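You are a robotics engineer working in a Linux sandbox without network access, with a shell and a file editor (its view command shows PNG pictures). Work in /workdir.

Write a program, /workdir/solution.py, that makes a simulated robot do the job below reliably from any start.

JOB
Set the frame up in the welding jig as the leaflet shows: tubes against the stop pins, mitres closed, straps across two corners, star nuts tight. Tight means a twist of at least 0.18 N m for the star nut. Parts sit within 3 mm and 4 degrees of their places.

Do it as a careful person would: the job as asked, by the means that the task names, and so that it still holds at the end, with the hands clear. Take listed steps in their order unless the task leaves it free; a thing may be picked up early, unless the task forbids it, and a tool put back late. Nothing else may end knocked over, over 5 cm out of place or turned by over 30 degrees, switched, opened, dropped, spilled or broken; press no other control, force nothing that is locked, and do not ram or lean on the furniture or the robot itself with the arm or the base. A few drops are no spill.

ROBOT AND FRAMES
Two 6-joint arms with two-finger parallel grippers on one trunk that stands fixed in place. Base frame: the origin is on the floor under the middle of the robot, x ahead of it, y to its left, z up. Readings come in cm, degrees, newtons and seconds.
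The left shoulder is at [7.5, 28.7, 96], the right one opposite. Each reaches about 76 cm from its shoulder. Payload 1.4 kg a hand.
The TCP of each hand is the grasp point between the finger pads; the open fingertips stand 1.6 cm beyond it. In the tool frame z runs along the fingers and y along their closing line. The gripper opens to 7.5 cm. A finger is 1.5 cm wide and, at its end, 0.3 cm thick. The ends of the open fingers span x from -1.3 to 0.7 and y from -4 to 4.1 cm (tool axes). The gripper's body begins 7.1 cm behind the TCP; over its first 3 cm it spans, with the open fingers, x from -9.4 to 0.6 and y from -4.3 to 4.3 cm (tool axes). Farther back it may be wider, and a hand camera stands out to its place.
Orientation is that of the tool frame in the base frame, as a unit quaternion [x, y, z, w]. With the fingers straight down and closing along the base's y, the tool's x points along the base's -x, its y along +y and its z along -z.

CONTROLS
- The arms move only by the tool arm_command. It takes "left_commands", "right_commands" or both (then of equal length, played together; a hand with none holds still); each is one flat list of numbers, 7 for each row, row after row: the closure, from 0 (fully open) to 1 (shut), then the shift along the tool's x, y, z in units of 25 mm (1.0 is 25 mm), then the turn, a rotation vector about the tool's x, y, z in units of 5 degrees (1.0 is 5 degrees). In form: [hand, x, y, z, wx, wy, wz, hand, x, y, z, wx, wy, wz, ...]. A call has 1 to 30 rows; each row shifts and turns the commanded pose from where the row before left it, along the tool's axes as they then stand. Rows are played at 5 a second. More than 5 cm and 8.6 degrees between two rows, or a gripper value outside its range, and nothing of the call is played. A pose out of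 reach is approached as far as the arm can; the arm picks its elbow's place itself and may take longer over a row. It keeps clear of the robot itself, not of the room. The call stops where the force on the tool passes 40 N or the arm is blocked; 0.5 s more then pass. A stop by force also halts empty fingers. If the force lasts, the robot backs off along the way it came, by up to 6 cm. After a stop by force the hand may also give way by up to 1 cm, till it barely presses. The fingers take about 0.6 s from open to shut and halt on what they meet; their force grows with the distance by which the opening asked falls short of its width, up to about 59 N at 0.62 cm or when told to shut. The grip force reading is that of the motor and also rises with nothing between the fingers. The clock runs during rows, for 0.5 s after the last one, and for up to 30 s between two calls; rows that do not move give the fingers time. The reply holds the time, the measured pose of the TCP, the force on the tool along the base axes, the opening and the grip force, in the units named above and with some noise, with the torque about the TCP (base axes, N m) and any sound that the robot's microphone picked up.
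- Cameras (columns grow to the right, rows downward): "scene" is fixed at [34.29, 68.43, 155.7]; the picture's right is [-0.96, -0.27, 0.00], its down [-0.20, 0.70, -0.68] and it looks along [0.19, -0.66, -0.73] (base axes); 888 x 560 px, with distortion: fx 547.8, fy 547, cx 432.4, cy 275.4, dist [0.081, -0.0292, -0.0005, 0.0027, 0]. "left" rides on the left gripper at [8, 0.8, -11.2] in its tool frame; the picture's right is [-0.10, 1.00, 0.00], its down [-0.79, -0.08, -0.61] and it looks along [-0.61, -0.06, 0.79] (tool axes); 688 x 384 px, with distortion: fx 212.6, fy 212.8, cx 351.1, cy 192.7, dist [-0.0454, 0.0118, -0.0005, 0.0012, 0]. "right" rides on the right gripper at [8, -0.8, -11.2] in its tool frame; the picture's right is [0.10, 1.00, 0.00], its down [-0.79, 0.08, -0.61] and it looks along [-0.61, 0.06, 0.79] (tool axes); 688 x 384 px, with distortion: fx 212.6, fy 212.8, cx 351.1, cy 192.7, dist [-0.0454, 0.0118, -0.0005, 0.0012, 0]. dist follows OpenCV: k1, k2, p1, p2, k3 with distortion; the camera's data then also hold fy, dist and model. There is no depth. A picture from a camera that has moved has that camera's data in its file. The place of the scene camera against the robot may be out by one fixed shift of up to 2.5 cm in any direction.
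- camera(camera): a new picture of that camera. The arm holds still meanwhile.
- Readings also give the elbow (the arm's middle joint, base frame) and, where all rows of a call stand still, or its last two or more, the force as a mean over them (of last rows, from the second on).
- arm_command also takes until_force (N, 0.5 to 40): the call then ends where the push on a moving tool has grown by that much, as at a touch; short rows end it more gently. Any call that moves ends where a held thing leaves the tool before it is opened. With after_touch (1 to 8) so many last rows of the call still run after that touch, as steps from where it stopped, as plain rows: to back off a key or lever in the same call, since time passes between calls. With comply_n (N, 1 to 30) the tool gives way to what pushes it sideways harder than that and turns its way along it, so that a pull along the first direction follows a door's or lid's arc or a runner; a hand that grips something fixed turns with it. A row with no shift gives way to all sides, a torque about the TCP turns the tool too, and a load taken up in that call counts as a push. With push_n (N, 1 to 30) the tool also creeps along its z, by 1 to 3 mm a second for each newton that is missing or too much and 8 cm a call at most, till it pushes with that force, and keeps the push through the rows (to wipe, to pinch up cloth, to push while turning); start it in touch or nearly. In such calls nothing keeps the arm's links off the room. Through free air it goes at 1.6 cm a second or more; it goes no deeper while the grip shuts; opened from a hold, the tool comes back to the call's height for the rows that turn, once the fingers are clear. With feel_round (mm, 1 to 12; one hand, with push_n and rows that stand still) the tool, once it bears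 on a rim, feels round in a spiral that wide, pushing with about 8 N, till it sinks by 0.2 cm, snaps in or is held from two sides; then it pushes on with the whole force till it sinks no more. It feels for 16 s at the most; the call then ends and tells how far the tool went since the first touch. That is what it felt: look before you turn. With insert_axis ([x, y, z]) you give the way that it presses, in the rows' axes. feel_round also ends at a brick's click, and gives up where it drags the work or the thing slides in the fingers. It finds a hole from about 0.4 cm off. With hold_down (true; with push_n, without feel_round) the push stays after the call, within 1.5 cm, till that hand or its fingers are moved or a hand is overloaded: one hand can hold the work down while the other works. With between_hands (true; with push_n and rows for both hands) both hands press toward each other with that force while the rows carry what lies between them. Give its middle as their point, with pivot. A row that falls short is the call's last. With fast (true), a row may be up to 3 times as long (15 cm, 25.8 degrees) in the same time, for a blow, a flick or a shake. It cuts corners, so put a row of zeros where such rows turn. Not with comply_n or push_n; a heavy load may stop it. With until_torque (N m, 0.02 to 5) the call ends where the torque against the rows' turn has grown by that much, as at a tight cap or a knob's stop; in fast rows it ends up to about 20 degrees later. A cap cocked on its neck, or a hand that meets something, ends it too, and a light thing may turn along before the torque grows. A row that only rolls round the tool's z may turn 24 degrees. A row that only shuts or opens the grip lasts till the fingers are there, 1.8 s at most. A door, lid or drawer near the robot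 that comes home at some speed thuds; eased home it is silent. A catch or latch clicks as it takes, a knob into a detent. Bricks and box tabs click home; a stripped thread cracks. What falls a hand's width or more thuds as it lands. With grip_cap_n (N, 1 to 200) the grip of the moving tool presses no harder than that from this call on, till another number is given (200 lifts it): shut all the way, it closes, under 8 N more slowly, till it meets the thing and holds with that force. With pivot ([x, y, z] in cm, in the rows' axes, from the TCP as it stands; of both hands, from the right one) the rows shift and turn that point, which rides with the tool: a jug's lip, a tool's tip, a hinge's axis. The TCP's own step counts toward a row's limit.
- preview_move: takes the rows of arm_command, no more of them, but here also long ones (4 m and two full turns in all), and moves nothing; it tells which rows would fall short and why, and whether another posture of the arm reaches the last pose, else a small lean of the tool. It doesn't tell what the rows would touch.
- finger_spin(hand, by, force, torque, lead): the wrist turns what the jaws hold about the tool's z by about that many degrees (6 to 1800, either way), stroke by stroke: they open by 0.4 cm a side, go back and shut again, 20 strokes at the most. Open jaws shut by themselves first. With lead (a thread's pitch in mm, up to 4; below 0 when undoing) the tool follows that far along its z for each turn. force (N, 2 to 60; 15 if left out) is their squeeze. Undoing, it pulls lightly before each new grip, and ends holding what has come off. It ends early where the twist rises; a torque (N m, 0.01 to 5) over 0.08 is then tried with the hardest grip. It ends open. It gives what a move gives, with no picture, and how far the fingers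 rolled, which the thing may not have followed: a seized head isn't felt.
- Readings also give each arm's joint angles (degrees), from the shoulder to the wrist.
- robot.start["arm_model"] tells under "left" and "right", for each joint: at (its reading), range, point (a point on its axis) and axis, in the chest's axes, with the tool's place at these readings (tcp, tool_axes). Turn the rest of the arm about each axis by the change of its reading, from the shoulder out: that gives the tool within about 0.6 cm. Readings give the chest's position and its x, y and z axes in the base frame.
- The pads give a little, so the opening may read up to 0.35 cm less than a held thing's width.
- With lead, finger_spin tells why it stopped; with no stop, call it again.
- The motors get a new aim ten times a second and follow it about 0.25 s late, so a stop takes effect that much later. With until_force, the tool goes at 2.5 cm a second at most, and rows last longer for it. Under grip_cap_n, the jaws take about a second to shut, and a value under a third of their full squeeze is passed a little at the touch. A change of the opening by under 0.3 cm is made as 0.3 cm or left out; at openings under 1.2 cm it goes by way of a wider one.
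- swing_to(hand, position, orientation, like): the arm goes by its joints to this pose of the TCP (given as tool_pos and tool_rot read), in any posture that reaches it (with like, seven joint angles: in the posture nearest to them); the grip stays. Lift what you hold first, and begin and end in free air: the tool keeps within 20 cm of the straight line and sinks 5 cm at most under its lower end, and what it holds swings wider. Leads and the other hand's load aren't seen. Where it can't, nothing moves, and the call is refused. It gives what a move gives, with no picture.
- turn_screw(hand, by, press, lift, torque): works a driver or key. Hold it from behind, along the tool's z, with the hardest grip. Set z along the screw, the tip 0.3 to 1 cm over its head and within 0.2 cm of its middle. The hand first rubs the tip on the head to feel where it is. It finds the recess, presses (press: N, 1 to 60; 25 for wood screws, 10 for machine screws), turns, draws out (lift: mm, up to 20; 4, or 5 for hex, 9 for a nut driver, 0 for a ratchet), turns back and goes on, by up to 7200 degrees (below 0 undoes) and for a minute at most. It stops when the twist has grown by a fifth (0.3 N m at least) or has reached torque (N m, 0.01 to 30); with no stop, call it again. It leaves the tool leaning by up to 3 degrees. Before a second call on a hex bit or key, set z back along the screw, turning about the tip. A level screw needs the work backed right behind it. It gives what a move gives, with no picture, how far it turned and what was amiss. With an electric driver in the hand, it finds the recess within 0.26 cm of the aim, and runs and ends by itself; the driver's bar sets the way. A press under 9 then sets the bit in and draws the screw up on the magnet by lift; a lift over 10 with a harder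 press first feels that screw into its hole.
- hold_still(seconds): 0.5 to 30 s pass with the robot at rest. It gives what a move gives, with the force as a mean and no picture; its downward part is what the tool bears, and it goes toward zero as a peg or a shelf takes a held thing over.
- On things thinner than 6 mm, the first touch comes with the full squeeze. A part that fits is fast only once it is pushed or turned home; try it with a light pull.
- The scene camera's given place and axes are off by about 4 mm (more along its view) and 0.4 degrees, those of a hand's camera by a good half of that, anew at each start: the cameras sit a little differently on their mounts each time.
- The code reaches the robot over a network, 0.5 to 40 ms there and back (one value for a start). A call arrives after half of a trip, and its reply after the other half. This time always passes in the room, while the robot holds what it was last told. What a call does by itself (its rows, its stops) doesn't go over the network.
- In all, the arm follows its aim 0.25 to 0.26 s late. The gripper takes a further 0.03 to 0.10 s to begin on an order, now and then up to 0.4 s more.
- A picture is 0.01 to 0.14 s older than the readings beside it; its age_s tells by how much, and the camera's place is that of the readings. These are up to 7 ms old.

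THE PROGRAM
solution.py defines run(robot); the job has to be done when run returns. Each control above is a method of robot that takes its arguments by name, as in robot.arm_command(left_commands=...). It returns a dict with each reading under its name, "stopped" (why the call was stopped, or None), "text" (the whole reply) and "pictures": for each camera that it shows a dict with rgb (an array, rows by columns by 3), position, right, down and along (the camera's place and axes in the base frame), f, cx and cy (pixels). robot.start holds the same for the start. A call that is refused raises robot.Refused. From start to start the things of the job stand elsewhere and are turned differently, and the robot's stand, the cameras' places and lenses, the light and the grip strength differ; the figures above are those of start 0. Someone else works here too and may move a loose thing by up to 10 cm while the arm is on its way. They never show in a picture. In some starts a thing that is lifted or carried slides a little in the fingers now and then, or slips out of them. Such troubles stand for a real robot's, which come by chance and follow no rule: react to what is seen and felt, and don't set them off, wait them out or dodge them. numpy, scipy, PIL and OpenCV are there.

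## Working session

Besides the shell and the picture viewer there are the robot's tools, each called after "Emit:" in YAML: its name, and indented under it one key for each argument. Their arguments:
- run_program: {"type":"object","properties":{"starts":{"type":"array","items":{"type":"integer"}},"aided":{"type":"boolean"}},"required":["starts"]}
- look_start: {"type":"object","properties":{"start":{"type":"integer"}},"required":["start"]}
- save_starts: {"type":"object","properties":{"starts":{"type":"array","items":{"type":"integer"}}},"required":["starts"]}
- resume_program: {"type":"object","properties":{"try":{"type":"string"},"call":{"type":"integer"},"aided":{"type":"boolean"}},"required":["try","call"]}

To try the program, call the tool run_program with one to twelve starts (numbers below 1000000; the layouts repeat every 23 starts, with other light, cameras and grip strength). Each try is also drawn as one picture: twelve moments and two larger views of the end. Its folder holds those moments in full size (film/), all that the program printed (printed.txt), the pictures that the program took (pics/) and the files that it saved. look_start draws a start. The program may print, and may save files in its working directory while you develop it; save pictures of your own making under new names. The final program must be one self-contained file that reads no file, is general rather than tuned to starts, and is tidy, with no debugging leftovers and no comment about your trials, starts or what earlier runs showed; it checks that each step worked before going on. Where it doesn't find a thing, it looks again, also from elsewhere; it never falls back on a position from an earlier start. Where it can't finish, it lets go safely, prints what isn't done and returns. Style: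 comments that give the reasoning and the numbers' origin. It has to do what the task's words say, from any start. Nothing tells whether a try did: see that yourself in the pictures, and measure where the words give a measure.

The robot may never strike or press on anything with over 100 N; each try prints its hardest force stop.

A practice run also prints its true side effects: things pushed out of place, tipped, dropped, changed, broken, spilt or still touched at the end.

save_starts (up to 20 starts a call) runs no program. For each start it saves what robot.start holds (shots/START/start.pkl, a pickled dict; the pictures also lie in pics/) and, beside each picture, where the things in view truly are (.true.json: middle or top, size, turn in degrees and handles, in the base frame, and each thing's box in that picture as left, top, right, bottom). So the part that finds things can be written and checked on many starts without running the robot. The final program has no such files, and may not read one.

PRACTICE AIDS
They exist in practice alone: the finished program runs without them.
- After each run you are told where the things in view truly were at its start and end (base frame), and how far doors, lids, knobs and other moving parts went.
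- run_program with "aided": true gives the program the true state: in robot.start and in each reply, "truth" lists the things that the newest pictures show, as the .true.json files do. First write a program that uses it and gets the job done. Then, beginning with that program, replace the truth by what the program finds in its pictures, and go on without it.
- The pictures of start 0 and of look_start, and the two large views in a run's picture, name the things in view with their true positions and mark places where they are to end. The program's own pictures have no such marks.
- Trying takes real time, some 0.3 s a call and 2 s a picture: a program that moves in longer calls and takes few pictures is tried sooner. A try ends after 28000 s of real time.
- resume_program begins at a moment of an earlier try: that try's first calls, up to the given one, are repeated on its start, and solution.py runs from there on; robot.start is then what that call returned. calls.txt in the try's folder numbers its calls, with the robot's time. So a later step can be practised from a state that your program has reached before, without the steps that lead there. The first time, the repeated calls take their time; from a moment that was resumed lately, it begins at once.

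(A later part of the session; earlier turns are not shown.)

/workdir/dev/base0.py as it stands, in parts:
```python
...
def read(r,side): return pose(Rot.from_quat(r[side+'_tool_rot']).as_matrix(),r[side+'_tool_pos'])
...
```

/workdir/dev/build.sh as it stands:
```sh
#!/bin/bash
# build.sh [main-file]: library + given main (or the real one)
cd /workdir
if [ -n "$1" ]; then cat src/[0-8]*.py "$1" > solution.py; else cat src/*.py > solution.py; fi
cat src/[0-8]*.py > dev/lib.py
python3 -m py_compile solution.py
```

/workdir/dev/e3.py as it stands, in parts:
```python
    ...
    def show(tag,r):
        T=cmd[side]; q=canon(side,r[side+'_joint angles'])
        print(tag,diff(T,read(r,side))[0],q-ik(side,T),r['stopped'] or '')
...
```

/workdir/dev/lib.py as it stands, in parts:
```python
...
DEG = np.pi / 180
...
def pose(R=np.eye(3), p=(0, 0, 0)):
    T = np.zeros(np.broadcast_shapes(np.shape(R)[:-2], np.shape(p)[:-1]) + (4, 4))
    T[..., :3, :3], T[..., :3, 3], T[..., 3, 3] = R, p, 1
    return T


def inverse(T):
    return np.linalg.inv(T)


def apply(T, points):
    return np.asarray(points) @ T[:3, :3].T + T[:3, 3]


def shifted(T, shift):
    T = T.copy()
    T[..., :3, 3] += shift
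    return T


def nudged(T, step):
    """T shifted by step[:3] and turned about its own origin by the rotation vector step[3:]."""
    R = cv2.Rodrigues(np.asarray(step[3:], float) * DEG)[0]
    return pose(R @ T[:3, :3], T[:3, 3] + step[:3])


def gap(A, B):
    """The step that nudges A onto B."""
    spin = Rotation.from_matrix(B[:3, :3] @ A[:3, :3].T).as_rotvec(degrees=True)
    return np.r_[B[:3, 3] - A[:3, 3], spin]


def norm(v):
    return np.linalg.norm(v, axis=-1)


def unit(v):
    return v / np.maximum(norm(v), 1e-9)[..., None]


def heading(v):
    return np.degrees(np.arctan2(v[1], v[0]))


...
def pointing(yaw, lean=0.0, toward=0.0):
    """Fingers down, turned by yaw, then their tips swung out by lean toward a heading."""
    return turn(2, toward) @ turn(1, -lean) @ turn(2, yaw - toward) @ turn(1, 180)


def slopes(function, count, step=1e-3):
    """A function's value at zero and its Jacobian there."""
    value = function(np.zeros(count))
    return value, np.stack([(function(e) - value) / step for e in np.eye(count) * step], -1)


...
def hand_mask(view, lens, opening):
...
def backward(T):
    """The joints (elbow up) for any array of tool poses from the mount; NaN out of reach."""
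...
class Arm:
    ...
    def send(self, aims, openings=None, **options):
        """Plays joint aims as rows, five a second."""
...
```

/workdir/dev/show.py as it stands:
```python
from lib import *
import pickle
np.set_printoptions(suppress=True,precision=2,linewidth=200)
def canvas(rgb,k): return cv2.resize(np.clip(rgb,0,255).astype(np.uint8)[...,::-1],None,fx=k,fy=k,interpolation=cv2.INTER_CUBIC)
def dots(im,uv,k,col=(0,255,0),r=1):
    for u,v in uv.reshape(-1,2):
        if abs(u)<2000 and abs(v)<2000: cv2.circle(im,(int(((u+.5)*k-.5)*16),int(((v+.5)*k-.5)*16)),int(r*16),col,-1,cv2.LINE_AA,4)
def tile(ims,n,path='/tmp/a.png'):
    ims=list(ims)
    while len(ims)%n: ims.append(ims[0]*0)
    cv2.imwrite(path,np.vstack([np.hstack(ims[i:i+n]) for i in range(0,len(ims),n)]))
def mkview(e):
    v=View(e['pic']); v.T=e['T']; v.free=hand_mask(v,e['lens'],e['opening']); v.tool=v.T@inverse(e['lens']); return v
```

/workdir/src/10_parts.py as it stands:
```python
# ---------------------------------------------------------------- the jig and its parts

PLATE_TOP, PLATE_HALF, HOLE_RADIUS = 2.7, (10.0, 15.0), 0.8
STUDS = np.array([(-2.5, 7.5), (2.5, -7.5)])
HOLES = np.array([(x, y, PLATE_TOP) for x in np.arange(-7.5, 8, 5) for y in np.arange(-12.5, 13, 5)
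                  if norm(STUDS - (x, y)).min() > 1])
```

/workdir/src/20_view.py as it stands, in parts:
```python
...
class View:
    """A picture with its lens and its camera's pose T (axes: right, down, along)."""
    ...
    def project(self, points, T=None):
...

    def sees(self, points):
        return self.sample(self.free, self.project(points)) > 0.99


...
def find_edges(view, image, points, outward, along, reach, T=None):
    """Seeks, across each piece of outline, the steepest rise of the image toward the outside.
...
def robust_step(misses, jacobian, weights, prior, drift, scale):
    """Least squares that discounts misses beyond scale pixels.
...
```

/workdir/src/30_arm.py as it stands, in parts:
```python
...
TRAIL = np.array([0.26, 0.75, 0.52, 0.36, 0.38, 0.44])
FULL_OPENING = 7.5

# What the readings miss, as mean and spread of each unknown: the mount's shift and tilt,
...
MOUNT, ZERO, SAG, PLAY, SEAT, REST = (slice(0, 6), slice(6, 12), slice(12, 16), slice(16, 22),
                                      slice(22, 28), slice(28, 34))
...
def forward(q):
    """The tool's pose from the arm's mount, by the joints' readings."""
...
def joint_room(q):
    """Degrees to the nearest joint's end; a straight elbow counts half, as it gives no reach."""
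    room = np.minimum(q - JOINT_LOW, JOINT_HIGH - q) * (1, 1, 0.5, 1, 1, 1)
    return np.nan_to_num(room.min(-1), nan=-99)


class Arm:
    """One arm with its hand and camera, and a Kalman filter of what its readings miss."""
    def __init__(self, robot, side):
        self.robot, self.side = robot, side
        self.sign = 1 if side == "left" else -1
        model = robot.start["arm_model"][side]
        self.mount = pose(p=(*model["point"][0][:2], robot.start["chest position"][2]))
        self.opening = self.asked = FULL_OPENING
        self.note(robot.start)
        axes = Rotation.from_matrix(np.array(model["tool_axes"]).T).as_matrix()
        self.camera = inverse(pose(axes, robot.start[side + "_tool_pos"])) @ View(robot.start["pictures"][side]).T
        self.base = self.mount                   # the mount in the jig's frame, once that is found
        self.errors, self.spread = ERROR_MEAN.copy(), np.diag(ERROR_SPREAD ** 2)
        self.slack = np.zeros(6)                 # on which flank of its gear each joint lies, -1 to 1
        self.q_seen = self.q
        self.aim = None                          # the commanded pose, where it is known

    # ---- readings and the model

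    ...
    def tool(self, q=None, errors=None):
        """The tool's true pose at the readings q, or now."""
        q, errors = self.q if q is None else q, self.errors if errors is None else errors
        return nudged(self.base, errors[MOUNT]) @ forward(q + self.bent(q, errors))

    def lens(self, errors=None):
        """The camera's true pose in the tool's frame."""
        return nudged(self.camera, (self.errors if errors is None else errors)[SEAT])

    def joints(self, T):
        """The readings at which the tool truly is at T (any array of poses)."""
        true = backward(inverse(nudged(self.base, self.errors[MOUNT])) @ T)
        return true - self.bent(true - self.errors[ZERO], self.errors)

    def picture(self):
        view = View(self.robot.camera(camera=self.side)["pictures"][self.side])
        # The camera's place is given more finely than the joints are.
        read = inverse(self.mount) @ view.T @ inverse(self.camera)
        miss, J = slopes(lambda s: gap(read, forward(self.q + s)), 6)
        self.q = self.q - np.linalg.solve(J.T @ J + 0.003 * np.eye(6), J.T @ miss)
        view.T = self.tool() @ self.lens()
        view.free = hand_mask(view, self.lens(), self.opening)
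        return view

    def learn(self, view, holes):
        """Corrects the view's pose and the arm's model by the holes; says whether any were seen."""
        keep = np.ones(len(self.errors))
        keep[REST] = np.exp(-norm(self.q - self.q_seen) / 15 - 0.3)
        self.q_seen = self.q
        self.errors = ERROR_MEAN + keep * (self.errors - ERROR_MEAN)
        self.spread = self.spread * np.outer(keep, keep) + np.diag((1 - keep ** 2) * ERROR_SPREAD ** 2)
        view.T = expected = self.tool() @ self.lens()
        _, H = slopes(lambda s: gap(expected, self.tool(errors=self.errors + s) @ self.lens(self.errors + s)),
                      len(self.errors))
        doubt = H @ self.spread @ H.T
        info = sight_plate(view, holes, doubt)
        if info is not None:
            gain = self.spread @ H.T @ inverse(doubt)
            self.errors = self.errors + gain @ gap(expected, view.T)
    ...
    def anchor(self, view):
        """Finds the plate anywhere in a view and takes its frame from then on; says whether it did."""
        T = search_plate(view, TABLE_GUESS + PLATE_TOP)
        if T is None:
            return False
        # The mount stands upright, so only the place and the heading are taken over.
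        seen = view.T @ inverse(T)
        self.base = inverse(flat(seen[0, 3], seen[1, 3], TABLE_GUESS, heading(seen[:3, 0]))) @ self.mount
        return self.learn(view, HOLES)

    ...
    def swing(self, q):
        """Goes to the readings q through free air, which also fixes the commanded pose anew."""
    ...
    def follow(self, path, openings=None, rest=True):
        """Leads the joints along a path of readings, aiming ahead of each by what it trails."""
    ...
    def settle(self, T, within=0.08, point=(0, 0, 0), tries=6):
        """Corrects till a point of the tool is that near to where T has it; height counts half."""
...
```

```bash
cd /workdir; cat > src/15_hand.py <<'E'


# ---------------------------------------------------------------- the hand's shape

FULL_OPENING, FINGERTIP = 7.5, 1.6
# A finger as the hand's camera shows it, from tip to root, in the tool's frame: the height
# z, where its back edge lies in x, and its thickness.  Its front edge stays at x = 0.6.
FINGER = np.array([(1.6, -0.44, 0.30), (0, -1.83, 0.52), (-2, -3.08, 1.09), (-4, -6.0, 1.97),
                   (-5.3, -9.3, 2.45), (-6.6, -9.3, 2.75)])
FINGER_FRONT = 0.6


def box(*spans):
    return np.array(np.meshgrid(*spans)).reshape(3, -1).T


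def hand_solids(opening):
    """The corners of the convex pieces that the fingers and the gripper's body consist of."""
    sections = [box((back, FINGER_FRONT), (opening / 2, opening / 2 + thick), z) for z, back, thick in FINGER]
    pieces = [np.vstack(sections[:3]), np.vstack(sections[2:])]
    return pieces + [piece * (1, -1, 1) for piece in pieces] + [box((-9.4, 0.7), (-4.6, 4.6), (-6.6, -20))]


def finger_outline(opening):
    """The fingers' edges that the camera sees against the room: (points, outward, along)."""
    z, back, thick = FINGER[::-1].T
    front_z, back_z = np.linspace(1.1, -5, 22), np.linspace(1.3, -2, 14)
    front = np.c_[np.full(22, FINGER_FRONT), opening / 2 + np.interp(front_z, z, thick), front_z]
    rear = np.c_[np.interp(back_z, z, back), np.full(14, opening / 2), back_z]
    edges = np.array([np.r_[front, rear], np.repeat([(0, 1, 0), (0, -1, 0)], (22, 14), 0),
                      unit(np.r_[np.gradient(front, axis=0), np.gradient(rear, axis=0)])])
    return np.concatenate([edges, edges * (1, -1, 1)], 1)
E
python3 - <<'E'
import re
s=open('/workdir/src/30_arm.py').read()
s=s.replace("FULL_OPENING = 7.5\n","")
s=s.replace("""        view.T = self.tool() @ self.lens()
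        view.free = hand_mask(view, self.lens(), self.opening)
        return view
""","""        view.T = self.tool() @ self.lens()
        view.hide(hand_solids(self.opening), self.lens(), 2)
        return view

    def find_seat(self, view):
        \"\"\"Measures how the camera sits on the hand, by the outline of the wide open fingers.\"\"\"
        points, outward, along = finger_outline(FULL_OPENING)
        view.free[:] = 1
        prior, seat = inverse(self.spread[SEAT, SEAT]), self.errors[SEAT].copy()
        for reach in (7, 4, 3, 2, 2):
            found, normal, rise = find_edges(view, view.grey, points, outward, along, reach, nudged(self.camera, seat))
            misses, J = slopes(lambda s: ((view.project(points, nudged(self.camera, seat + s)) - found)
                                          * normal).sum(1), 6)
            step, info, _ = robust_step(misses, J, np.clip(rise / 3 - 0.5, 0, 1), prior,
                                        seat - self.errors[SEAT], reach / 2.5)
            seat += step
        self.errors[SEAT], self.spread[SEAT, SEAT] = seat, inverse(prior + info)
""")
s=s.replace("""        self.aim = None                          # the commanded pose, where it is known
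""","""        self.aim = None                          # the commanded pose, where it is known
        self.find_seat(View(robot.start["pictures"][side]))
""")
s=s.replace("TABLE_GUESS","TABLE_HEIGHT")
open('/workdir/src/30_arm.py','w').write(s)
s=open('/workdir/src/20_view.py').read()
s=s.replace("""    def sees(self, points):""","""    def hide(self, solids, T, margin):
        \"\"\"Marks where convex solids show, and so many pixels round them, as not to be used.\"\"\"
        for corners in solids:
            outline = cv2.convexHull(np.rint(self.project(corners, T)).astype(np.int32))
            cv2.fillConvexPoly(self.free, outline, 0)
            cv2.polylines(self.free, [outline], True, 0, 2 * margin)

    def sees(self, points):""")
open('/workdir/src/20_view.py','w').write(s)
s=open('/workdir/src/10_parts.py').read()
s=s.replace("PLATE_TOP, PLATE_HALF","TABLE_HEIGHT = 74.0\nPLATE_TOP, PLATE_HALF")
open('/workdir/src/10_parts.py','w').write(s)
s=open('/workdir/dev/show.py').read()
s=s.replace("v.free=hand_mask(v,e['lens'],e['opening'])","v.hide(hand_solids(e['opening']),e['lens'],2)")
open('/workdir/dev/show.py','w').write(s)
E
cat > dev/e5.py <<'E'


import pickle
def viewpoint(arm, target, distance, roll=0.0, off=14.0):
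    origin = nudged(arm.base, arm.errors[MOUNT])[:3, 3]
    az = heading(np.subtract(target, origin))
    for lean in np.arange(0, 70, 3.0):
        R = pointing(az + roll, lean, az)
        T = pose(R, target - R @ (arm.camera[:3, 3] + distance * np.array([-np.sin(off * DEG), 0, np.cos(off * DEG)])))
        if joint_room(arm.joints(T)) > 4:
            return T
def go(a,T):
    q0,q1=a.q,a.joints(T)
    s=np.linspace(0,1,41); P=[forward(q0+(q1-q0)*t) for t in s]
    g=np.array([gap(A,B) for A,B in zip(P,P[1:])])
    n=int(np.ceil(max(norm(g[:,:3]).max()*40/3.2,norm(g[:,3:]).max()*40/6.4,1)))+1
    s=np.arange(1,n+1)/n; s=0.5*s+0.5*s*s*(3-2*s)
    a.follow([q0+(q1-q0)*t for t in s])
def run(robot):
    np.set_printoptions(suppress=True,precision=2,linewidth=200)
    arms={s:Arm(robot,s) for s in ('left','right')}; log=[]
    truth={}
    for t in robot.start['truth']: truth[(t['name'],tuple(t['centre']))]=t
    class Spy:
        def __init__(s): s.start=robot.start; s.Refused=robot.Refused
        def __getattr__(s,k): return getattr(robot,k)
        def camera(s,camera):
            r=robot.camera(camera=camera); s.last=r['pictures'][camera]
            for t in r.get('truth',[]): truth[(t['name'],tuple(t['centre']))]=t
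            return r
    spy=Spy()
    for a in arms.values(): a.robot=spy
    def look(a,tag,first=False):
        v=a.picture(); T0=a.tool(); ok=a.anchor(v) if first else a.learn(v,HOLES)
        if not first: print(tag,a.side,ok,getattr(v,'holes',0),gap(T0,v.tool))
        log.append(dict(tag=tag,side=a.side,pic=spy.last,T=v.T,lens=a.lens(),opening=a.opening,ok=ok)); return ok
    parkq=lambda a:np.array([a.sign*45,5,92,75,0,0.])
    for a in arms.values(): a.swing(parkq(a))
    for side,a in arms.items():
        go(a,viewpoint(a,np.array([46,10,76.]),42))
        if not look(a,'anchor',True): print('NO ANCHOR'); return
        for d,roll,p in ((26,60,(0,0,2.7)),(26,-60,(0,0,2.7))):
            T=viewpoint(a,np.array(p)+(0,4*a.sign,0),d,roll,22)
            go(a,T); print(' go',gap(a.tool(),T)); look(a,'calib')
        for p in ((-2,30*a.sign,0),(12,28*a.sign,0)):
            go(a,viewpoint(a,np.array(p,float),40)); look(a,'survey')
        W=nudged(a.base,a.errors[MOUNT])@inverse(shifted(a.mount,(0.9*a.sign,-0.3,0)))
        for (name,c),t in list(truth.items()):
            if ('tube' in name)!=(side=='left') or 'holder' in name or 'gear' in name or 'leaflet' in name or c[1]<-55: continue
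            p=apply(W,c); o=W[:3,3]+W[:3,:3]@a.mount[:3,3]; az=heading(p-o); best=None
            for lean in np.arange(0,60,4.):
                for yaw in ([az,az+40,az-40] if 'pin' in name or 'nut' in name else [t['yaw']+heading(W[:3,0])+k for k in (0,180)]):
                    R=pointing(yaw,lean,az); T=pose(R,p-R@(0,0,5.5))
                    if best is None and joint_room(a.joints(T))>4 and T[2,3]>6.5: best=T
            if best is None: print('no reach',name,c); continue
            high=shifted(best,(0,0,6))
            if joint_room(a.joints(high))<1: high=viewpoint(a,p,32)
            go(a,high); go(a,best); m=gap(a.tool(),best); n=robot_calls(a); ok=a.settle(best); print(' settle',m,ok,gap(a.tool(),best),a.reply['clock']-n); look(a,name); log[-1]['truth']=t; go(a,high)
        log.append(dict(tag='W',side=side,W=W))
        print(a.errors)
        go(a,a.tool(parkq(a)))
    pickle.dump((truth,log),open('log.pkl','wb'))
def robot_calls(a): return a.reply['clock']
E
dev/build.sh dev/e5.py
```

```text
(no output)
```

Emit:
run_program:
  starts: [0]
  aided: true

```text
start 0: the program ran to its end; ended at 187 s after 120 calls; force stops 0; side effects: none; picture: runs/009_start0/film.png
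truly, at the start (base frame, cm): red stop pin middle [66.7, -14.1, 76.2], turned -127.0 degrees; red stop pin middle [57.0, -28.5, 76.7], turned -88.0 degrees; red stop pin middle [57.2, -33.7, 76.7], turned -88.0 degrees; red stop pin middle [57.3, -38.9, 76.7], turned -88.0 degrees; long mitred tube middle [65.0, 29.0, 75.0], turned -100.0 degrees; long mitred tube middle [56.6, 32.1, 75.0], turned -87.0 degrees; short mitred tube middle [47.5, 34.6, 75.0], turned 63.0 degrees; short mitred tube middle [37.7, 22.4, 75.0], turned -64.0 degrees; corner strap middle [41.4, -21.3, 74.5], turned 174.0 degrees; corner strap middle [49.4, -19.0, 74.5], turned -93.0 degrees; star nut middle [37.6, -34.6, 75.0], turned 10.0 degrees; star nut middle [49.3, -28.7, 75.0], turned 119.0 degrees
truly, at the end (base frame, cm): red stop pin middle [66.7, -14.1, 76.2], turned -127.0 degrees; red stop pin middle [57.0, -28.5, 76.7], turned -88.0 degrees; red stop pin middle [57.2, -33.7, 76.7], turned -88.0 degrees; red stop pin middle [57.3, -38.9, 76.7], turned -88.0 degrees; long mitred tube middle [65.0, 29.0, 75.0], turned -100.0 degrees; long mitred tube middle [56.6, 32.1, 75.0], turned -87.0 degrees; short mitred tube middle [47.5, 34.6, 75.0], turned 63.0 degrees; short mitred tube middle [37.7, 22.4, 75.0], turned -64.0 degrees; corner strap middle [41.4, -21.3, 74.5], turned 174.0 degrees; corner strap middle [49.4, -19.0, 74.5], turned -93.0 degrees; star nut middle [37.6, -34.6, 75.0], turned 10.0 degrees; star nut middle [40.0, -27.5, 75.0], turned 118.0 degrees; stop pin holder middle [57.1, -31.1, 75.2], turned -88.0 degrees
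   -0.09 -0.07 -0.06]
 settle [-0.1  -0.61  0.37 -0.09 -0.18 -0.84] False [ 0.27  0.06  0.43  0.89 -0.54  0.44] 6.700000000000003
long mitred tube left False 0 [-0.01  0.01 -0.01  0.03  0.03  0.  ]
 settle [ 0.4  -0.05  0.65  0.14 -0.92  0.05] False [ 0.25 -0.03  0.41  0.73 -0.33 -0.02] 6.799999999999997
long mitred tube left False 0 [-0.  0. -0.  0.  0. -0.]
 settle [-0.    0.   -0.21  0.05  0.03  0.12] True [-0.06 -0.04 -0.05  0.02  0.27  0.07] 2.5
short mitred tube left False 0 [-0.  0. -0.  0.  0. -0.]
 settle [ 0.19  0.14 -0.16  0.11 -0.09  0.16] False [ 0.17  0.06  0.03 -0.23  0.37  0.38] 6.799999999999997
short mitred tube left False 0 [-0.  0. -0.  0.  0. -0.]
[ 1.09 -2.31  0.31  0.11 -0.67  2.13  0.01  0.37  0.46  1.81  0.54  2.08  0.15  0.25  0.64 -0.4   0.15  0.05  0.03  0.03  0.06  0.05 -0.09 -0.12 -0.04 -0.    0.11 -0.01 -0.   -0.   -0.   -0.    0.
 -0.  ]
 go [ 0.35 -0.53  0.18 -0.04 -0.11 -0.38]
calib right True 17 [ 0.29  0.11 -0.07 -0.67 -0.76 -0.13]
 go [ 0.09  0.13  0.61  0.23 -0.49 -0.13]
calib right True 17 [ 0.08  0.02  0.02 -0.17  0.   -0.05]
survey right True 22 [-0.07 -0.13 -0.29  0.02  0.37 -0.14]
survey right True 16 [-0.03  0.17 -0.05  0.03  0.08  0.21]
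 settle [ 0.14  0.12 -0.02 -0.05  0.08 -0.04] False [ 0.01  0.01  0.03 -1.1   0.65 -0.52] 7.400000000000006
red stop pin right True 12 [ 0.    0.11 -0.07 -0.03  0.03  0.07]
 settle [ 0.17  0.2   0.13  0.09 -0.26  0.02] False [ 0.06  0.08  0.26 -0.71  0.27  0.02] 6.900000000000006
red stop pin right True 9 [-0.01  0.    0.09  0.18 -0.06 -0.09]
 settle [ 0.09  0.22  0.18  0.12 -0.11  0.34] False [ 0.01  0.07 -0.05 -0.92 -0.06  0.07] 6.700000000000017
red stop pin right True 19 [0.01 0.08 0.01 0.05 0.01 0.04]
 settle [ 0.14  0.31 -0.14  0.15  0.07  0.45] False [ 0.05  0.14 -0.01 -0.56  0.45  0.07] 7.0
red stop pin right True 17 [-0.02 -0.   -0.03  0.08  0.02 -0.  ]
no reach corner strap (41.4, -21.3, 74.5)
no reach corner strap (49.4, -19.0, 74.5)
 settle [ 0.04  0.07  0.13 -0.05 -0.11  0.22] False [ 0.01  0.17  0.15 -0.34  0.07  0.09] 6.799999999999983
star nut right True 13 [-0.08  0.01 -0.04 -0.09  0.15  0.04]
 settle [ 0.18  0.11 -0.24  0.03  0.15  0.09] False [ 0.28  0.09  0.28 -0.45  0.16  0.23] 6.900000000000006
star nut right True 15 [ 0.1  -0.05  0.01 -0.07 -0.17 -0.17]
[ 0.04 -2.95  0.28 -0.1  -0.4   3.41  0.02 -0.01 -0.31 -1.54  1.77  3.16  0.29  0.09  0.5  -0.42  0.04  0.03  0.03  0.02  0.04  0.04 -0.15  0.26  0.08 -0.15 -0.11  0.03 -0.03  0.01 -0.03 -0.07  0.07
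  0.08]
```

```bash
cd /workdir; cat runs/009_start0/printed.txt | head -12; cat > dev/e6.py <<'E'


import pickle
def go(a,q1):
    q0=a.q
    s=np.linspace(0,1,41); P=[forward(q0+(q1-q0)*t) for t in s]
    g=np.array([gap(A,B) for A,B in zip(P,P[1:])])
    n=int(np.ceil(max(norm(g[:,:3]).max()*40/3.2,norm(g[:,3:]).max()*40/6.4,1)))+1
    s=np.arange(1,n+1)/n; s=0.5*s+0.5*s*s*(3-2*s)
    a.follow([q0+(q1-q0)*t for t in s])
def run(robot):
    np.set_printoptions(suppress=True,precision=2,linewidth=200)
    a=Arm(robot,'left'); log=[]; rng=np.random.default_rng(0)
    a.swing(np.array([45,5,92,75,0,0.]))
    def rec(tag):
        log.append((tag,backward(a.aim),a.q.copy(),a.reply['left_contact_force'],a.reply['clock']))
    for p,yaw,lean in (((44,14,88),0,0),((58,20,88),-10,30)):
        q0=backward(inverse(a.mount)@pose(pointing(yaw,lean,-10),p))
        go(a,q0); rec('go')
        for k in range(3): a.send([q0]); rec('hold')
        aim=q0.copy()
        # all joints together: ramp up, down in small steps
        for d in [0.15]*9+[-0.15]*16+[0.15]*7:
            aim=aim+d*np.array([1,1,1,1,1,1]); a.send([aim]); rec('ramp')
        for k in range(12):
            aim=q0+rng.normal(0,1.0,6); a.send([aim]); rec('jump')
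            a.send([aim]); rec('hold')
            if k%3==0: a.send([aim]*8); rec('long')
    pickle.dump(log,open('log.pkl','wb'))
E
dev/build.sh dev/e6.py
```

```text
 go [ 0.06  0.06 -0.26  0.16  0.46  0.14]
calib left True 19 [ 0.28  0.4   0.26 -0.11 -0.1   0.05]
 go [ 0.01 -0.24  0.38 -0.23 -0.48 -0.49]
calib left True 17 [ 0.05 -0.08 -0.04 -0.14 -0.16 -0.12]
survey left True 22 [-0.02  0.06 -0.01 -0.21  0.05  0.11]
survey left True 16 [ 0.02 -0.04  0.   -0.09 -0.07 -0.06]
 settle [-0.1  -0.61  0.37 -0.09 -0.18 -0.84] False [ 0.27  0.06  0.43  0.89 -0.54  0.44] 6.700000000000003
long mitred tube left False 0 [-0.01  0.01 -0.01  0.03  0.03  0.  ]
 settle [ 0.4  -0.05  0.65  0.14 -0.92  0.05] False [ 0.25 -0.03  0.41  0.73 -0.33 -0.02] 6.799999999999997
long mitred tube left False 0 [-0.  0. -0.  0.  0. -0.]
 settle [-0.    0.   -0.21  0.05  0.03  0.12] True [-0.06 -0.04 -0.05  0.02  0.27  0.07] 2.5
short mitred tube left False 0 [-0.  0. -0.  0.  0. -0.]
```

Emit:
run_program:
  starts: [0]
  aided: true

```text
start 0: the program ran to its end; ended at 113 s after 129 calls; force stops 0; side effects: none; picture: runs/010_start0/film.png
truly, at the start (base frame, cm): red stop pin middle [66.7, -14.1, 76.2], turned -127.0 degrees; red stop pin middle [57.0, -28.5, 76.7], turned -88.0 degrees; red stop pin middle [57.2, -33.7, 76.7], turned -88.0 degrees; red stop pin middle [57.3, -38.9, 76.7], turned -88.0 degrees; long mitred tube middle [65.0, 29.0, 75.0], turned -100.0 degrees; long mitred tube middle [56.6, 32.1, 75.0], turned -87.0 degrees; short mitred tube middle [47.5, 34.6, 75.0], turned 63.0 degrees; short mitred tube middle [37.7, 22.4, 75.0], turned -64.0 degrees; corner strap middle [41.4, -21.3, 74.5], turned 174.0 degrees; corner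 strap middle [49.4, -19.0, 74.5], turned -93.0 degrees; star nut middle [37.6, -34.6, 75.0], turned 10.0 degrees; star nut middle [49.3, -28.7, 75.0], turned 119.0 degrees
truly, at the end (base frame, cm): red stop pin middle [57.0, -28.5, 76.7], turned -88.0 degrees; red stop pin middle [57.2, -33.7, 76.7], turned -88.0 degrees; red stop pin middle [57.3, -38.9, 76.7], turned -88.0 degrees; long mitred tube middle [65.0, 29.0, 75.0], turned -100.0 degrees; long mitred tube middle [56.6, 32.1, 75.0], turned -87.0 degrees; short mitred tube middle [47.5, 34.6, 75.0], turned 63.0 degrees; short mitred tube middle [37.7, 22.4, 75.0], turned -64.0 degrees; corner strap middle [41.4, -21.3, 74.5], turned 174.0 degrees; corner strap middle [49.4, -19.0, 74.5], turned -93.0 degrees; star nut middle [37.6, -34.6, 75.0], turned 10.0 degrees; star nut middle [49.3, -28.7, 75.0], turned 119.0 degrees; welding jig leaflet middle [84.2, 6.4, 87.3], turned -98.0 degrees
```

```bash
cd /workdir/dev; python3 - <<'E'
from show import *
import glob
log=pickle.load(open(sorted(glob.glob('../runs/*/log.pkl'))[-1],'rb'))
p=None
for tag,aim,q,f,t in log:
    if tag=='go': q0=aim; print('q0',q0); p=q
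    print(f'{tag:5s}',' '.join(f'{x:5.2f}' for x in aim-q0),'| lag',' '.join(f'{x:5.2f}' for x in aim-q),'| moved',' '.join(f'{x:5.2f}' for x in q-p)); p=q
E
```

```text
q0 [-20.68  43.79  66.91  69.27   0.01 -20.7 ]
go     0.00  0.00  0.00  0.00  0.00  0.00 | lag -0.22  0.29 -0.58  0.39 -0.47 -0.30 | moved  0.00  0.00  0.00  0.00  0.00  0.00
hold   0.00  0.00  0.00  0.00  0.00  0.00 | lag -0.22  0.28 -0.58  0.40 -0.47 -0.30 | moved -0.00  0.01  0.00 -0.00 -0.00 -0.00
hold   0.00  0.00  0.00  0.00  0.00  0.00 | lag -0.22  0.28 -0.59  0.38 -0.47 -0.30 | moved  0.01 -0.00  0.01  0.01 -0.00  0.00
hold   0.00  0.00  0.00  0.00  0.00  0.00 | lag -0.22  0.28 -0.59  0.38 -0.47 -0.30 | moved  0.00  0.00  0.00  0.00  0.00  0.00
ramp   0.14  0.17  0.08  0.23  0.13  0.14 | lag -0.16  0.49 -0.57  0.62 -0.25 -0.26 | moved  0.07 -0.04  0.06 -0.01 -0.09  0.10
ramp   0.30  0.34  0.22  0.35  0.28  0.30 | lag -0.08  0.63 -0.48  0.51 -0.10 -0.09 | moved  0.09  0.03  0.05  0.23  0.00  0.00
ramp   0.46  0.49  0.39  0.50  0.45  0.46 | lag  0.10  0.75 -0.31  0.50 -0.04  0.07 | moved -0.03  0.04 -0.01  0.16  0.11 -0.00
ramp   0.59  0.61  0.56  0.65  0.56  0.60 | lag  0.15  0.80 -0.22  0.24  0.06  0.21 | moved  0.09  0.06  0.08  0.41  0.01 -0.00
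ramp   0.75  0.83  0.62  0.85  0.72  0.77 | lag  0.28  0.69 -0.17  0.05  0.23  0.38 | moved  0.03  0.33  0.01  0.39 -0.01  0.00
ramp   0.90  0.92  0.83  0.97  0.87  0.92 | lag  0.33  0.81  0.05  0.26  0.38  0.43 | moved  0.10 -0.03 -0.01 -0.09 -0.00  0.10
ramp   1.06  1.08  1.00  1.12  1.03  1.09 | lag  0.29  0.43  0.19 -0.10  0.34  0.49 | moved  0.19  0.54  0.03  0.51  0.20  0.10
ramp   1.22  1.23  1.10  1.28  1.17  1.25 | lag  0.33  0.51  0.01  0.17  0.39  0.66 | moved  0.12  0.08  0.28 -0.11  0.09  0.00
ramp   1.34  1.41  1.24  1.44  1.33  1.34 | lag  0.37  0.70 -0.02  0.24  0.44  0.35 | moved  0.09 -0.02  0.17  0.09  0.10  0.40
ramp   1.22  1.24  1.10  1.28  1.17  1.25 | lag  0.23  0.54 -0.17  0.08  0.29  0.16 | moved  0.01 -0.00  0.00  0.00 -0.00  0.10
ramp   1.06  1.08  0.99  1.12  1.03  1.09 | lag  0.14  0.40 -0.29 -0.01  0.16  0.09 | moved -0.07 -0.01  0.02 -0.07 -0.01 -0.10
ramp   0.91  0.93  0.82  0.97  0.87  0.93 | lag  0.13  0.20 -0.16 -0.23  0.08 -0.07 | moved -0.15  0.04 -0.30  0.06 -0.08 -0.01
ramp   0.75  0.78  0.71  0.80  0.73  0.76 | lag -0.11  0.09 -0.21 -0.17 -0.17 -0.24 | moved  0.09 -0.04 -0.05 -0.22  0.11  0.00
ramp   0.59  0.62  0.54  0.66  0.56  0.60 | lag -0.22 -0.09  0.46 -0.25 -0.12 -0.10 | moved -0.05  0.02 -0.85 -0.07 -0.22 -0.30
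ramp   0.46  0.50  0.32  0.55  0.45  0.47 | lag -0.19 -0.22  0.26 -0.03 -0.24 -0.33 | moved -0.16  0.01 -0.02 -0.32  0.02  0.09
ramp   0.29  0.30  0.31  0.31  0.28  0.30 | lag -0.29 -0.40  0.25 -0.39 -0.40 -0.40 | moved -0.07 -0.02 -0.00  0.11 -0.01 -0.10
ramp   0.14  0.20  0.06  0.23  0.13  0.14 | lag -0.31 -0.50 -0.02 -0.29 -0.37 -0.55 | moved -0.13 -0.01  0.02 -0.18 -0.19 -0.00
ramp   0.00  0.02 -0.07  0.05  0.00  0.00 | lag -0.45 -0.64 -0.16 -0.23 -0.50 -0.69 | moved -0.00 -0.03  0.01 -0.24 -0.00 -0.00
ramp  -0.16 -0.13 -0.17 -0.12 -0.16 -0.16 | lag -0.41 -0.79 -0.20 -0.25 -0.46 -0.75 | moved -0.20 -0.01 -0.06 -0.15 -0.20 -0.10
ramp  -0.31 -0.29 -0.33 -0.27 -0.34 -0.31 | lag -0.41 -0.89 -0.35 -0.33 -0.42 -0.51 | moved -0.15 -0.05 -0.01 -0.08 -0.22 -0.39
ramp  -0.45 -0.41 -0.54 -0.38 -0.46 -0.44 | lag -0.39 -0.71 -0.43  0.09 -0.56 -0.54 | moved -0.15 -0.31 -0.13 -0.52  0.02 -0.11
ramp  -0.60 -0.51 -0.78 -0.45 -0.63 -0.59 | lag -0.39 -0.82 -0.47 -0.17 -0.71 -0.59 | moved -0.16  0.01 -0.21  0.19 -0.02 -0.10
ramp  -0.75 -0.75 -0.79 -0.68 -0.77 -0.74 | lag -0.26 -0.94 -0.46  0.01 -0.44 -0.54 | moved -0.28 -0.12 -0.02 -0.41 -0.41 -0.20
ramp  -0.89 -0.86 -0.95 -0.84 -0.89 -0.87 | lag -0.25 -0.99 -0.30 -0.01 -0.29 -0.16 | moved -0.15 -0.06 -0.32 -0.15 -0.28 -0.51
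ramp  -1.05 -1.02 -1.10 -1.00 -1.08 -1.02 | lag -0.26 -1.16 -0.39 -0.19 -0.36 -0.21 | moved -0.15  0.02 -0.06  0.03 -0.12 -0.09
ramp  -0.89 -0.86 -0.96 -0.84 -0.89 -0.87 | lag -0.16 -0.98 -0.24  0.24 -0.18 -0.16 | moved  0.05 -0.02  0.00 -0.28  0.02  0.10
ramp  -0.75 -0.74 -0.80 -0.68 -0.77 -0.74 | lag -0.05 -0.82 -0.07  0.49 -0.15 -0.03 | moved  0.03 -0.04 -0.01 -0.08  0.09  0.00
ramp  -0.61 -0.56 -0.68 -0.50 -0.63 -0.60 | lag  0.02 -0.70  0.03  0.30  0.08  0.11 | moved  0.07  0.06  0.02  0.38 -0.09 -0.00
ramp  -0.45 -0.40 -0.55 -0.38 -0.46 -0.44 | lag  0.13 -0.52  0.14  0.39  0.23  0.27 | moved  0.06 -0.02  0.02  0.03  0.02 -0.00
ramp  -0.31 -0.27 -0.35 -0.27 -0.34 -0.31 | lag  0.18 -0.36  0.35  0.28  0.28  0.39 | moved  0.08 -0.04 -0.01  0.22  0.07  0.01
ramp  -0.15 -0.12 -0.23 -0.07 -0.16 -0.15 | lag  0.27 -0.19  0.42  0.43  0.45  0.45 | moved  0.06 -0.02  0.04  0.05  0.02  0.09
ramp  -0.00 -0.02  0.01  0.01 -0.00 -0.00 | lag  0.42 -0.12  0.34  0.30  0.41  0.60 | moved  0.00  0.03  0.33  0.21  0.20  0.00
jump   0.12 -0.08  0.53  0.18 -0.56  0.37 | lag  0.37 -0.22  0.54  0.17 -0.06  0.58 | moved  0.17  0.04  0.32  0.30 -0.09  0.40
hold   0.12 -0.08  0.53  0.18 -0.56  0.37 | lag  0.37 -0.22  0.55  0.18 -0.06  0.58 | moved  0.00  0.00 -0.01 -0.01 -0.00 -0.00
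long   0.12 -0.08  0.53  0.18 -0.56  0.37 | lag  0.36 -0.22  0.54  0.18 -0.06  0.58 | moved  0.01 -0.00  0.00  0.00 -0.00  0.00
jump   1.29  0.95 -0.71 -1.24 -0.63  0.06 | lag  0.23  0.62 -0.19 -0.54 -0.13  0.16 | moved  1.30  0.19 -0.51 -0.71  0.00  0.10
hold   1.29  0.95 -0.71 -1.24 -0.63  0.06 | lag  0.21  0.55 -0.00 -0.57 -0.12  0.16 | moved  0.02  0.07 -0.19  0.04 -0.01  0.00
jump  -2.31 -0.20 -1.27 -0.70 -0.55 -0.28 | lag -0.08 -0.63 -0.16 -0.20 -0.04  0.02 | moved -3.31  0.03 -0.40  0.18  0.00 -0.20
hold  -2.31 -0.20 -1.27 -0.70 -0.55 -0.28 | lag -0.06 -0.63 -0.19 -0.14 -0.04  0.02 | moved -0.02 -0.00  0.03 -0.07  0.01  0.00
jump   0.41  1.04 -0.13  1.38 -0.68  0.39 | lag  0.44  0.54 -0.00  0.38 -0.17  0.40 | moved  2.22  0.07  0.95  1.57 -0.00  0.30
hold   0.41  1.04 -0.13  1.38 -0.68  0.39 | lag  0.45  0.53 -0.01  0.37 -0.17  0.30 | moved -0.01  0.01  0.01  0.00  0.00  0.10
long   0.41  1.04 -0.13  1.38 -0.68  0.39 | lag  0.44  0.52 -0.01  0.38 -0.17  0.30 | moved  0.01  0.01  0.01 -0.00 -0.00  0.00
jump   0.91  0.15 -0.87 -0.81 -0.44  0.23 | lag  0.40 -0.36  0.11 -0.56  0.08  0.13 | moved  0.54 -0.02 -0.87 -1.25 -0.02  0.01
hold   0.91  0.15 -0.87 -0.81 -0.44  0.23 | lag  0.41 -0.36  0.15 -0.52  0.08  0.13 | moved -0.00 -0.00 -0.04 -0.04  0.00 -0.00
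jump  -1.00 -0.22 -0.13  0.54  0.22  0.37 | lag -0.28 -0.73  0.88  0.01  0.23  0.27 | moved -1.23  0.00  0.02  0.81  0.51 -0.00
hold  -1.00 -0.22 -0.13  0.54  0.22  0.37 | lag -0.23 -0.73  0.90 -0.06  0.32  0.28 | moved -0.05  0.00 -0.02  0.07 -0.08 -0.01
jump  -0.64 -0.15  0.77  1.52 -1.26  1.56 | lag  0.00 -0.66  1.47 -0.11 -0.35  0.27 | moved  0.13  0.00  0.33  1.03 -0.81  1.21
hold  -0.64 -0.15  0.77  1.52 -1.26  1.56 | lag  0.01 -0.68  1.48 -0.18 -0.36  0.27 | moved -0.01  0.02 -0.01  0.07  0.00 -0.00
long  -0.64 -0.15  0.77  1.52 -1.26  1.56 | lag  0.01 -0.69  1.47 -0.19 -0.36  0.27 | moved -0.00  0.01  0.01  0.00  0.00 -0.00
jump   1.36  0.87  0.10 -0.18  1.45  2.00 | lag  0.34  0.36  0.70 -0.41  0.47  0.40 | moved  1.66 -0.04  0.09 -1.48  1.88  0.31
hold   1.36  0.87  0.10 -0.18  1.45  2.00 | lag  0.27  0.34  0.69 -0.31  0.46  0.51 | moved  0.07  0.02  0.01 -0.10  0.01 -0.10
jump   1.78  1.36  0.29 -1.13 -0.03  0.67 | lag  0.36  0.42  0.79 -0.84 -0.40 -0.13 | moved  0.34  0.42  0.09 -0.42 -0.61 -0.70
hold   1.78  1.36  0.29 -1.13 -0.03  0.67 | lag  0.37  0.42  0.78 -0.86 -0.31 -0.13 | moved -0.01 -0.01  0.01  0.02 -0.09 -0.00
jump  -1.30  0.41  0.38  0.75 -1.20 -0.66 | lag -0.14 -0.60  0.81  0.05 -0.21 -0.16 | moved -2.56  0.08  0.06  0.97 -1.27 -1.31
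hold  -1.30  0.41  0.38  0.75 -1.20 -0.66 | lag -0.04 -0.55  0.79 -0.04 -0.17 -0.16 | moved -0.11 -0.06  0.02  0.09 -0.04  0.01
long  -1.30  0.41  0.38  0.75 -1.20 -0.66 | lag -0.02 -0.55  0.78 -0.04 -0.17 -0.16 | moved -0.01 -0.00  0.00  0.01  0.01 -0.00
jump  -0.42 -1.14  1.68 -0.46  0.31 -0.22 | lag  0.45 -1.65  1.32 -0.75  0.30  0.29 | moved  0.40 -0.45  0.76 -0.50  1.04 -0.01
hold  -0.42 -1.14  1.68 -0.46  0.31 -0.22 | lag  0.40 -1.44  1.17 -0.72  0.33  0.28 | moved  0.06 -0.20  0.16 -0.04 -0.02  0.01
jump   1.60  1.36  0.57 -2.16  0.04  0.74 | lag  0.30  0.94 -0.49  0.05  0.05  0.34 | moved  2.11  0.11  0.54 -2.47 -0.00  0.90
hold   1.60  1.36  0.57 -2.16  0.04  0.74 | lag  0.30  0.96 -0.52  0.11  0.05  0.34 | moved -0.00 -0.02  0.03 -0.05  0.00  0.00
q0 [-10.97  42.74  71.04  36.24  -0.47  -0.86]
go     0.00  0.00  0.00  0.00  0.00  0.00 | lag -0.05  0.25 -1.24  0.55  0.12 -0.05 | moved  0.00  0.00  0.00  0.00  0.00  0.00
hold   0.00  0.00  0.00  0.00  0.00  0.00 | lag -0.02  0.25 -1.24  0.55  0.14 -0.06 | moved -0.03 -0.01 -0.00  0.00 -0.02  0.01
hold   0.00  0.00  0.00  0.00  0.00  0.00 | lag -0.02  0.24 -1.18  0.52  0.14 -0.06 | moved -0.00  0.02 -0.05  0.04  0.00  0.00
hold   0.00  0.00  0.00  0.00  0.00  0.00 | lag -0.02  0.24 -1.18  0.52  0.14 -0.06 | moved  0.00  0.00  0.00  0.00  0.00  0.00
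ramp   0.16  0.18  0.13  0.14  0.14  0.19 | lag  0.06  0.44 -0.73  0.17  0.27  0.13 | moved  0.08 -0.02 -0.32  0.49  0.01 -0.00
ramp   0.31  0.32  0.28  0.30  0.31  0.32 | lag  0.20  0.56 -0.54  0.07  0.42  0.27 | moved  0.02  0.03 -0.04  0.25  0.03 -0.01
ramp   0.44  0.46  0.43  0.45  0.43  0.48 | lag  0.27  0.65 -0.40  0.25  0.26  0.22 | moved  0.06  0.05  0.01 -0.02  0.28  0.20
ramp   0.59  0.60  0.58  0.61  0.61  0.61 | lag  0.19  0.79 -0.24  0.30  0.24  0.36 | moved  0.24 -0.00  0.00  0.10  0.19  0.00
ramp   0.76  0.78  0.72  0.75  0.73  0.76 | lag  0.25  0.97 -0.14  0.41  0.37  0.40 | moved  0.11  0.00  0.03  0.02 -0.00  0.10
ramp   0.91  0.92  0.87  0.90  0.90  0.94 | lag  0.31  1.06  0.02  0.35  0.24  0.39 | moved  0.08  0.06 -0.00  0.22  0.31  0.20
ramp   1.04  1.06  1.03  1.06  1.01  1.07 | lag  0.33  0.96  0.11  0.57  0.35  0.51 | moved  0.12  0.24  0.06 -0.06 -0.01  0.00
ramp   1.19  1.20  1.18  1.22  1.18  1.21 | lag  0.24  0.93  0.31  0.25  0.10  0.25 | moved  0.24  0.17 -0.04  0.48  0.42  0.39
ramp   1.34  1.38  1.32  1.35  1.34  1.35 | lag  0.33  0.82  0.26  0.29  0.28  0.49 | moved  0.06  0.29  0.19  0.09 -0.02 -0.09
ramp   1.19  1.21  1.17  1.22  1.18  1.21 | lag  0.16  0.58  0.11  0.08  0.19  0.26 | moved  0.02  0.07  0.01  0.08 -0.07  0.09
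ramp   1.04  1.07  1.01  1.06  1.01  1.07 | lag -0.01  0.49 -0.06  0.10 -0.07  0.11 | moved  0.02 -0.04  0.01 -0.17  0.09  0.00
ramp   0.91  0.94  0.85  0.91  0.90  0.94 | lag -0.04  0.34 -0.22 -0.05 -0.08  0.09 | moved -0.10  0.01 -0.00 -0.01 -0.10 -0.10
ramp   0.76  0.76  0.71  0.77  0.73  0.76 | lag -0.02  0.16 -0.32 -0.24 -0.14 -0.10 | moved -0.16  0.00 -0.04  0.06 -0.11  0.00
ramp   0.60  0.63  0.55  0.62  0.61  0.61 | lag -0.27  0.05  0.21 -0.62 -0.37 -0.34 | moved  0.08 -0.02 -0.69  0.22  0.11  0.10
ramp   0.44  0.49  0.39  0.46  0.43  0.48 | lag -0.30 -0.06  0.26 -0.68 -0.25 -0.17 | moved -0.12 -0.02 -0.21 -0.09 -0.29 -0.30
ramp   0.31  0.32  0.26  0.32  0.32  0.32 | lag -0.19 -0.27  0.20 -0.63 -0.15 -0.24 | moved -0.24  0.03 -0.08 -0.19 -0.22 -0.09
ramp   0.16  0.18  0.10  0.17  0.14  0.19 | lag -0.27 -0.40  0.03 -0.50 -0.35 -0.37 | moved -0.07  0.00  0.01 -0.29  0.02 -0.01
ramp   0.00  0.05 -0.06  0.01  0.00  0.00 | lag -0.30 -0.50 -0.00 -0.65 -0.36 -0.16 | moved -0.13 -0.04 -0.13 -0.01 -0.12 -0.39
ramp  -0.15 -0.13 -0.19 -0.13 -0.18 -0.13 | lag -0.30 -0.69  0.04 -0.40 -0.46 -0.28 | moved -0.15  0.01 -0.18 -0.39 -0.08 -0.00
ramp  -0.31 -0.26 -0.35 -0.28 -0.32 -0.31 | lag -0.25 -0.80  0.09 -0.36 -0.31 -0.06 | moved -0.22 -0.02 -0.21 -0.20 -0.29 -0.40
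ramp  -0.45 -0.44 -0.48 -0.42 -0.45 -0.42 | lag -0.23 -0.96 -0.00 -0.42 -0.42 -0.17 | moved -0.15 -0.02 -0.04 -0.08 -0.02  0.00
ramp  -0.61 -0.62 -0.53 -0.68 -0.60 -0.60 | lag -0.29 -1.06  0.11 -0.15 -0.37 -0.35 | moved -0.10 -0.08 -0.17 -0.53 -0.20  0.00
ramp  -0.74 -0.76 -0.68 -0.84 -0.73 -0.75 | lag -0.23 -1.20 -0.04 -0.31 -0.20 -0.10 | moved -0.19 -0.00  0.01  0.01 -0.30 -0.40
ramp  -0.92 -0.94 -0.82 -0.98 -0.94 -0.89 | lag -0.31 -1.16  0.32  0.09 -0.41 -0.25 | moved -0.10 -0.21 -0.49 -0.54  0.00 -0.00
ramp  -1.05 -1.07 -0.96 -1.14 -1.08 -1.04 | lag -0.37 -1.31  0.17 -0.31 -0.54 -0.40 | moved -0.07  0.02 -0.00  0.24 -0.01  0.00
ramp  -0.92 -0.93 -0.82 -0.97 -0.94 -0.89 | lag -0.29 -1.15  0.30  0.18 -0.42 -0.25 | moved  0.05 -0.02  0.01 -0.32  0.02 -0.00
ramp  -0.74 -0.79 -0.67 -0.82 -0.73 -0.75 | lag -0.13 -0.99  0.38  0.25 -0.20 -0.20 | moved  0.02 -0.02  0.07  0.08 -0.01  0.10
ramp  -0.61 -0.61 -0.55 -0.68 -0.60 -0.59 | lag -0.08 -0.77  0.27  0.24 -0.07 -0.05 | moved  0.08 -0.04  0.23  0.15  0.00 -0.00
ramp  -0.45 -0.42 -0.50 -0.42 -0.45 -0.42 | lag -0.10 -0.61  0.15  0.44 -0.03  0.13 | moved  0.18  0.03  0.17  0.06  0.11 -0.00
ramp  -0.31 -0.28 -0.36 -0.26 -0.32 -0.31 | lag  0.05 -0.46  0.27  0.18  0.09  0.24 | moved -0.01 -0.00  0.02  0.42  0.00 -0.00
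ramp  -0.15 -0.15 -0.11 -0.18 -0.18 -0.13 | lag  0.11 -0.31  0.46  0.29 -0.07  0.22 | moved  0.11 -0.02  0.06 -0.03  0.30  0.20
ramp   0.00 -0.01  0.04 -0.03  0.00  0.00 | lag  0.23 -0.24 -0.25  0.42  0.23  0.35 | moved  0.03  0.07  0.86  0.02 -0.11  0.00
jump   1.02 -0.59  1.82 -1.33 -0.64  0.98 | lag  0.05 -0.77  0.17 -0.16 -0.32  0.13 | moved  1.20 -0.06  1.36 -0.71 -0.10  1.20
hold   1.02 -0.59  1.82 -1.33 -0.64  0.98 | lag  0.02 -0.77  0.16 -0.17 -0.41  0.12 | moved  0.03  0.00  0.01  0.01  0.09  0.00
long   1.02 -0.59  1.82 -1.33 -0.64  0.98 | lag  0.01 -0.77  0.16 -0.18 -0.40  0.12 | moved  0.01 -0.00  0.00  0.00 -0.00  0.00
jump   0.05  1.96  0.26 -0.67 -0.39 -1.09 | lag -0.54  1.50 -1.49  0.58 -0.06 -0.35 | moved -0.41  0.29  0.09 -0.10 -0.10 -1.60
hold   0.05  1.96  0.26 -0.67 -0.39 -1.09 | lag -0.56  1.51 -1.49  0.58 -0.15 -0.35 | moved  0.02 -0.01 -0.00  0.00  0.09  0.00
jump  -1.27  0.66  0.52  1.34 -0.75  1.73 | lag -0.35  0.26 -1.16  1.18 -0.42  0.37 | moved -1.52 -0.06 -0.07  1.41 -0.09  2.10
hold  -1.27  0.66  0.52  1.34 -0.75  1.73 | lag -0.35  0.26 -1.14  1.10 -0.42  0.27 | moved -0.00 -0.00 -0.02  0.08  0.00  0.10
jump  -0.29  1.60 -0.49 -0.70  0.24  1.07 | lag  0.24  1.09 -1.47  0.34  0.17 -0.29 | moved  0.38  0.11 -0.68 -1.28  0.41 -0.10
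hold  -0.29  1.60 -0.49 -0.70  0.24  1.07 | lag  0.22  1.10 -1.46  0.34  0.17 -0.29 | moved  0.02 -0.01 -0.01 -0.00 -0.01  0.00
long  -0.29  1.60 -0.49 -0.70  0.24  1.07 | lag  0.21  1.09 -1.46  0.35  0.17 -0.29 | moved  0.01  0.00 -0.01 -0.01 -0.00  0.00
jump   0.17 -0.57 -1.34 -1.43  0.49  1.02 | lag  0.09 -0.92  0.27 -0.62  0.12 -0.34 | moved  0.58 -0.16 -2.59  0.24  0.31 -0.00
hold   0.17 -0.57 -1.34 -1.43  0.49  1.02 | lag  0.08 -0.93  0.28 -0.61  0.13 -0.34 | moved  0.01  0.01 -0.00 -0.01 -0.00  0.00
jump  -0.17 -1.09  0.92 -1.31 -0.74  0.60 | lag -0.21 -1.07  0.53  0.02 -0.53 -0.45 | moved -0.05 -0.38  2.00 -0.51 -0.58 -0.30
hold  -0.17 -1.09  0.92 -1.31 -0.74  0.60 | lag -0.15 -1.06  0.54 -0.08 -0.41 -0.35 | moved -0.06 -0.01 -0.01  0.10 -0.11 -0.10
jump  -2.25  0.36 -0.52  0.04 -0.09  0.20 | lag -0.46  0.31 -0.76  0.39 -0.08 -0.55 | moved -1.76  0.08 -0.13  0.88  0.32 -0.20
hold  -2.25  0.36 -0.52  0.04 -0.09  0.20 | lag -0.40  0.35 -0.49  0.18 -0.07 -0.55 | moved -0.06 -0.05 -0.27  0.21 -0.01  0.00
long  -2.25  0.36 -0.52  0.04 -0.09  0.20 | lag -0.39  0.33 -0.38  0.10 -0.08 -0.55 | moved -0.01  0.02 -0.11  0.08  0.00 -0.00
jump   0.71 -0.78  1.46  0.70  0.86  1.18 | lag  0.13 -0.75  0.11  0.35  0.09  0.02 | moved  2.44 -0.06  1.48  0.41  0.79  0.40
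hold   0.71 -0.78  1.46  0.70  0.86  1.18 | lag  0.02 -0.71  0.10  0.33  0.09  0.02 | moved  0.11 -0.04  0.01  0.03 -0.00  0.00
jump   0.79  0.87  0.03 -1.41 -0.12 -0.75 | lag  0.01  0.69 -0.20 -0.44 -0.39 -0.60 | moved  0.09  0.25 -1.12 -1.34 -0.50 -1.30
hold   0.79  0.87  0.03 -1.41 -0.12 -0.75 | lag  0.03  0.67 -0.13 -0.46 -0.39 -0.60 | moved -0.01  0.02 -0.07  0.02  0.00 -0.00
jump  -1.42  0.27 -0.60 -1.00 -1.07  0.27 | lag -0.66  0.11 -0.46 -0.06 -0.76  0.11 | moved -1.52 -0.05 -0.30  0.02 -0.59  0.30
hold  -1.42  0.27 -0.60 -1.00 -1.07  0.27 | lag -0.62  0.12 -0.44 -0.05 -0.74  0.11 | moved -0.04 -0.00 -0.01 -0.01 -0.02  0.00
long  -1.42  0.27 -0.60 -1.00 -1.07  0.27 | lag -0.60  0.10 -0.38 -0.07 -0.74  0.11 | moved -0.02  0.02 -0.07  0.02  0.00 -0.00
jump   0.36  1.32 -0.00  1.03  1.42  1.15 | lag  0.40  0.23  0.23  0.28  0.24  0.30 | moved  0.78  0.93 -0.01  1.68  1.51  0.70
hold   0.36  1.32 -0.00  1.03  1.42  1.15 | lag  0.22  0.27  0.22  0.25  0.23  0.30 | moved  0.18 -0.04  0.01  0.03  0.01 -0.00
jump  -2.38  1.21  0.37  0.41  0.34  0.38 | lag -0.67  0.12  0.49  0.15 -0.33 -0.28 | moved -1.85  0.03  0.10 -0.52 -0.52 -0.20
hold  -2.38  1.21  0.37  0.41  0.34  0.38 | lag -0.57  0.10  0.50  0.16 -0.33 -0.28 | moved -0.10  0.02 -0.00 -0.02 -0.00  0.00
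```

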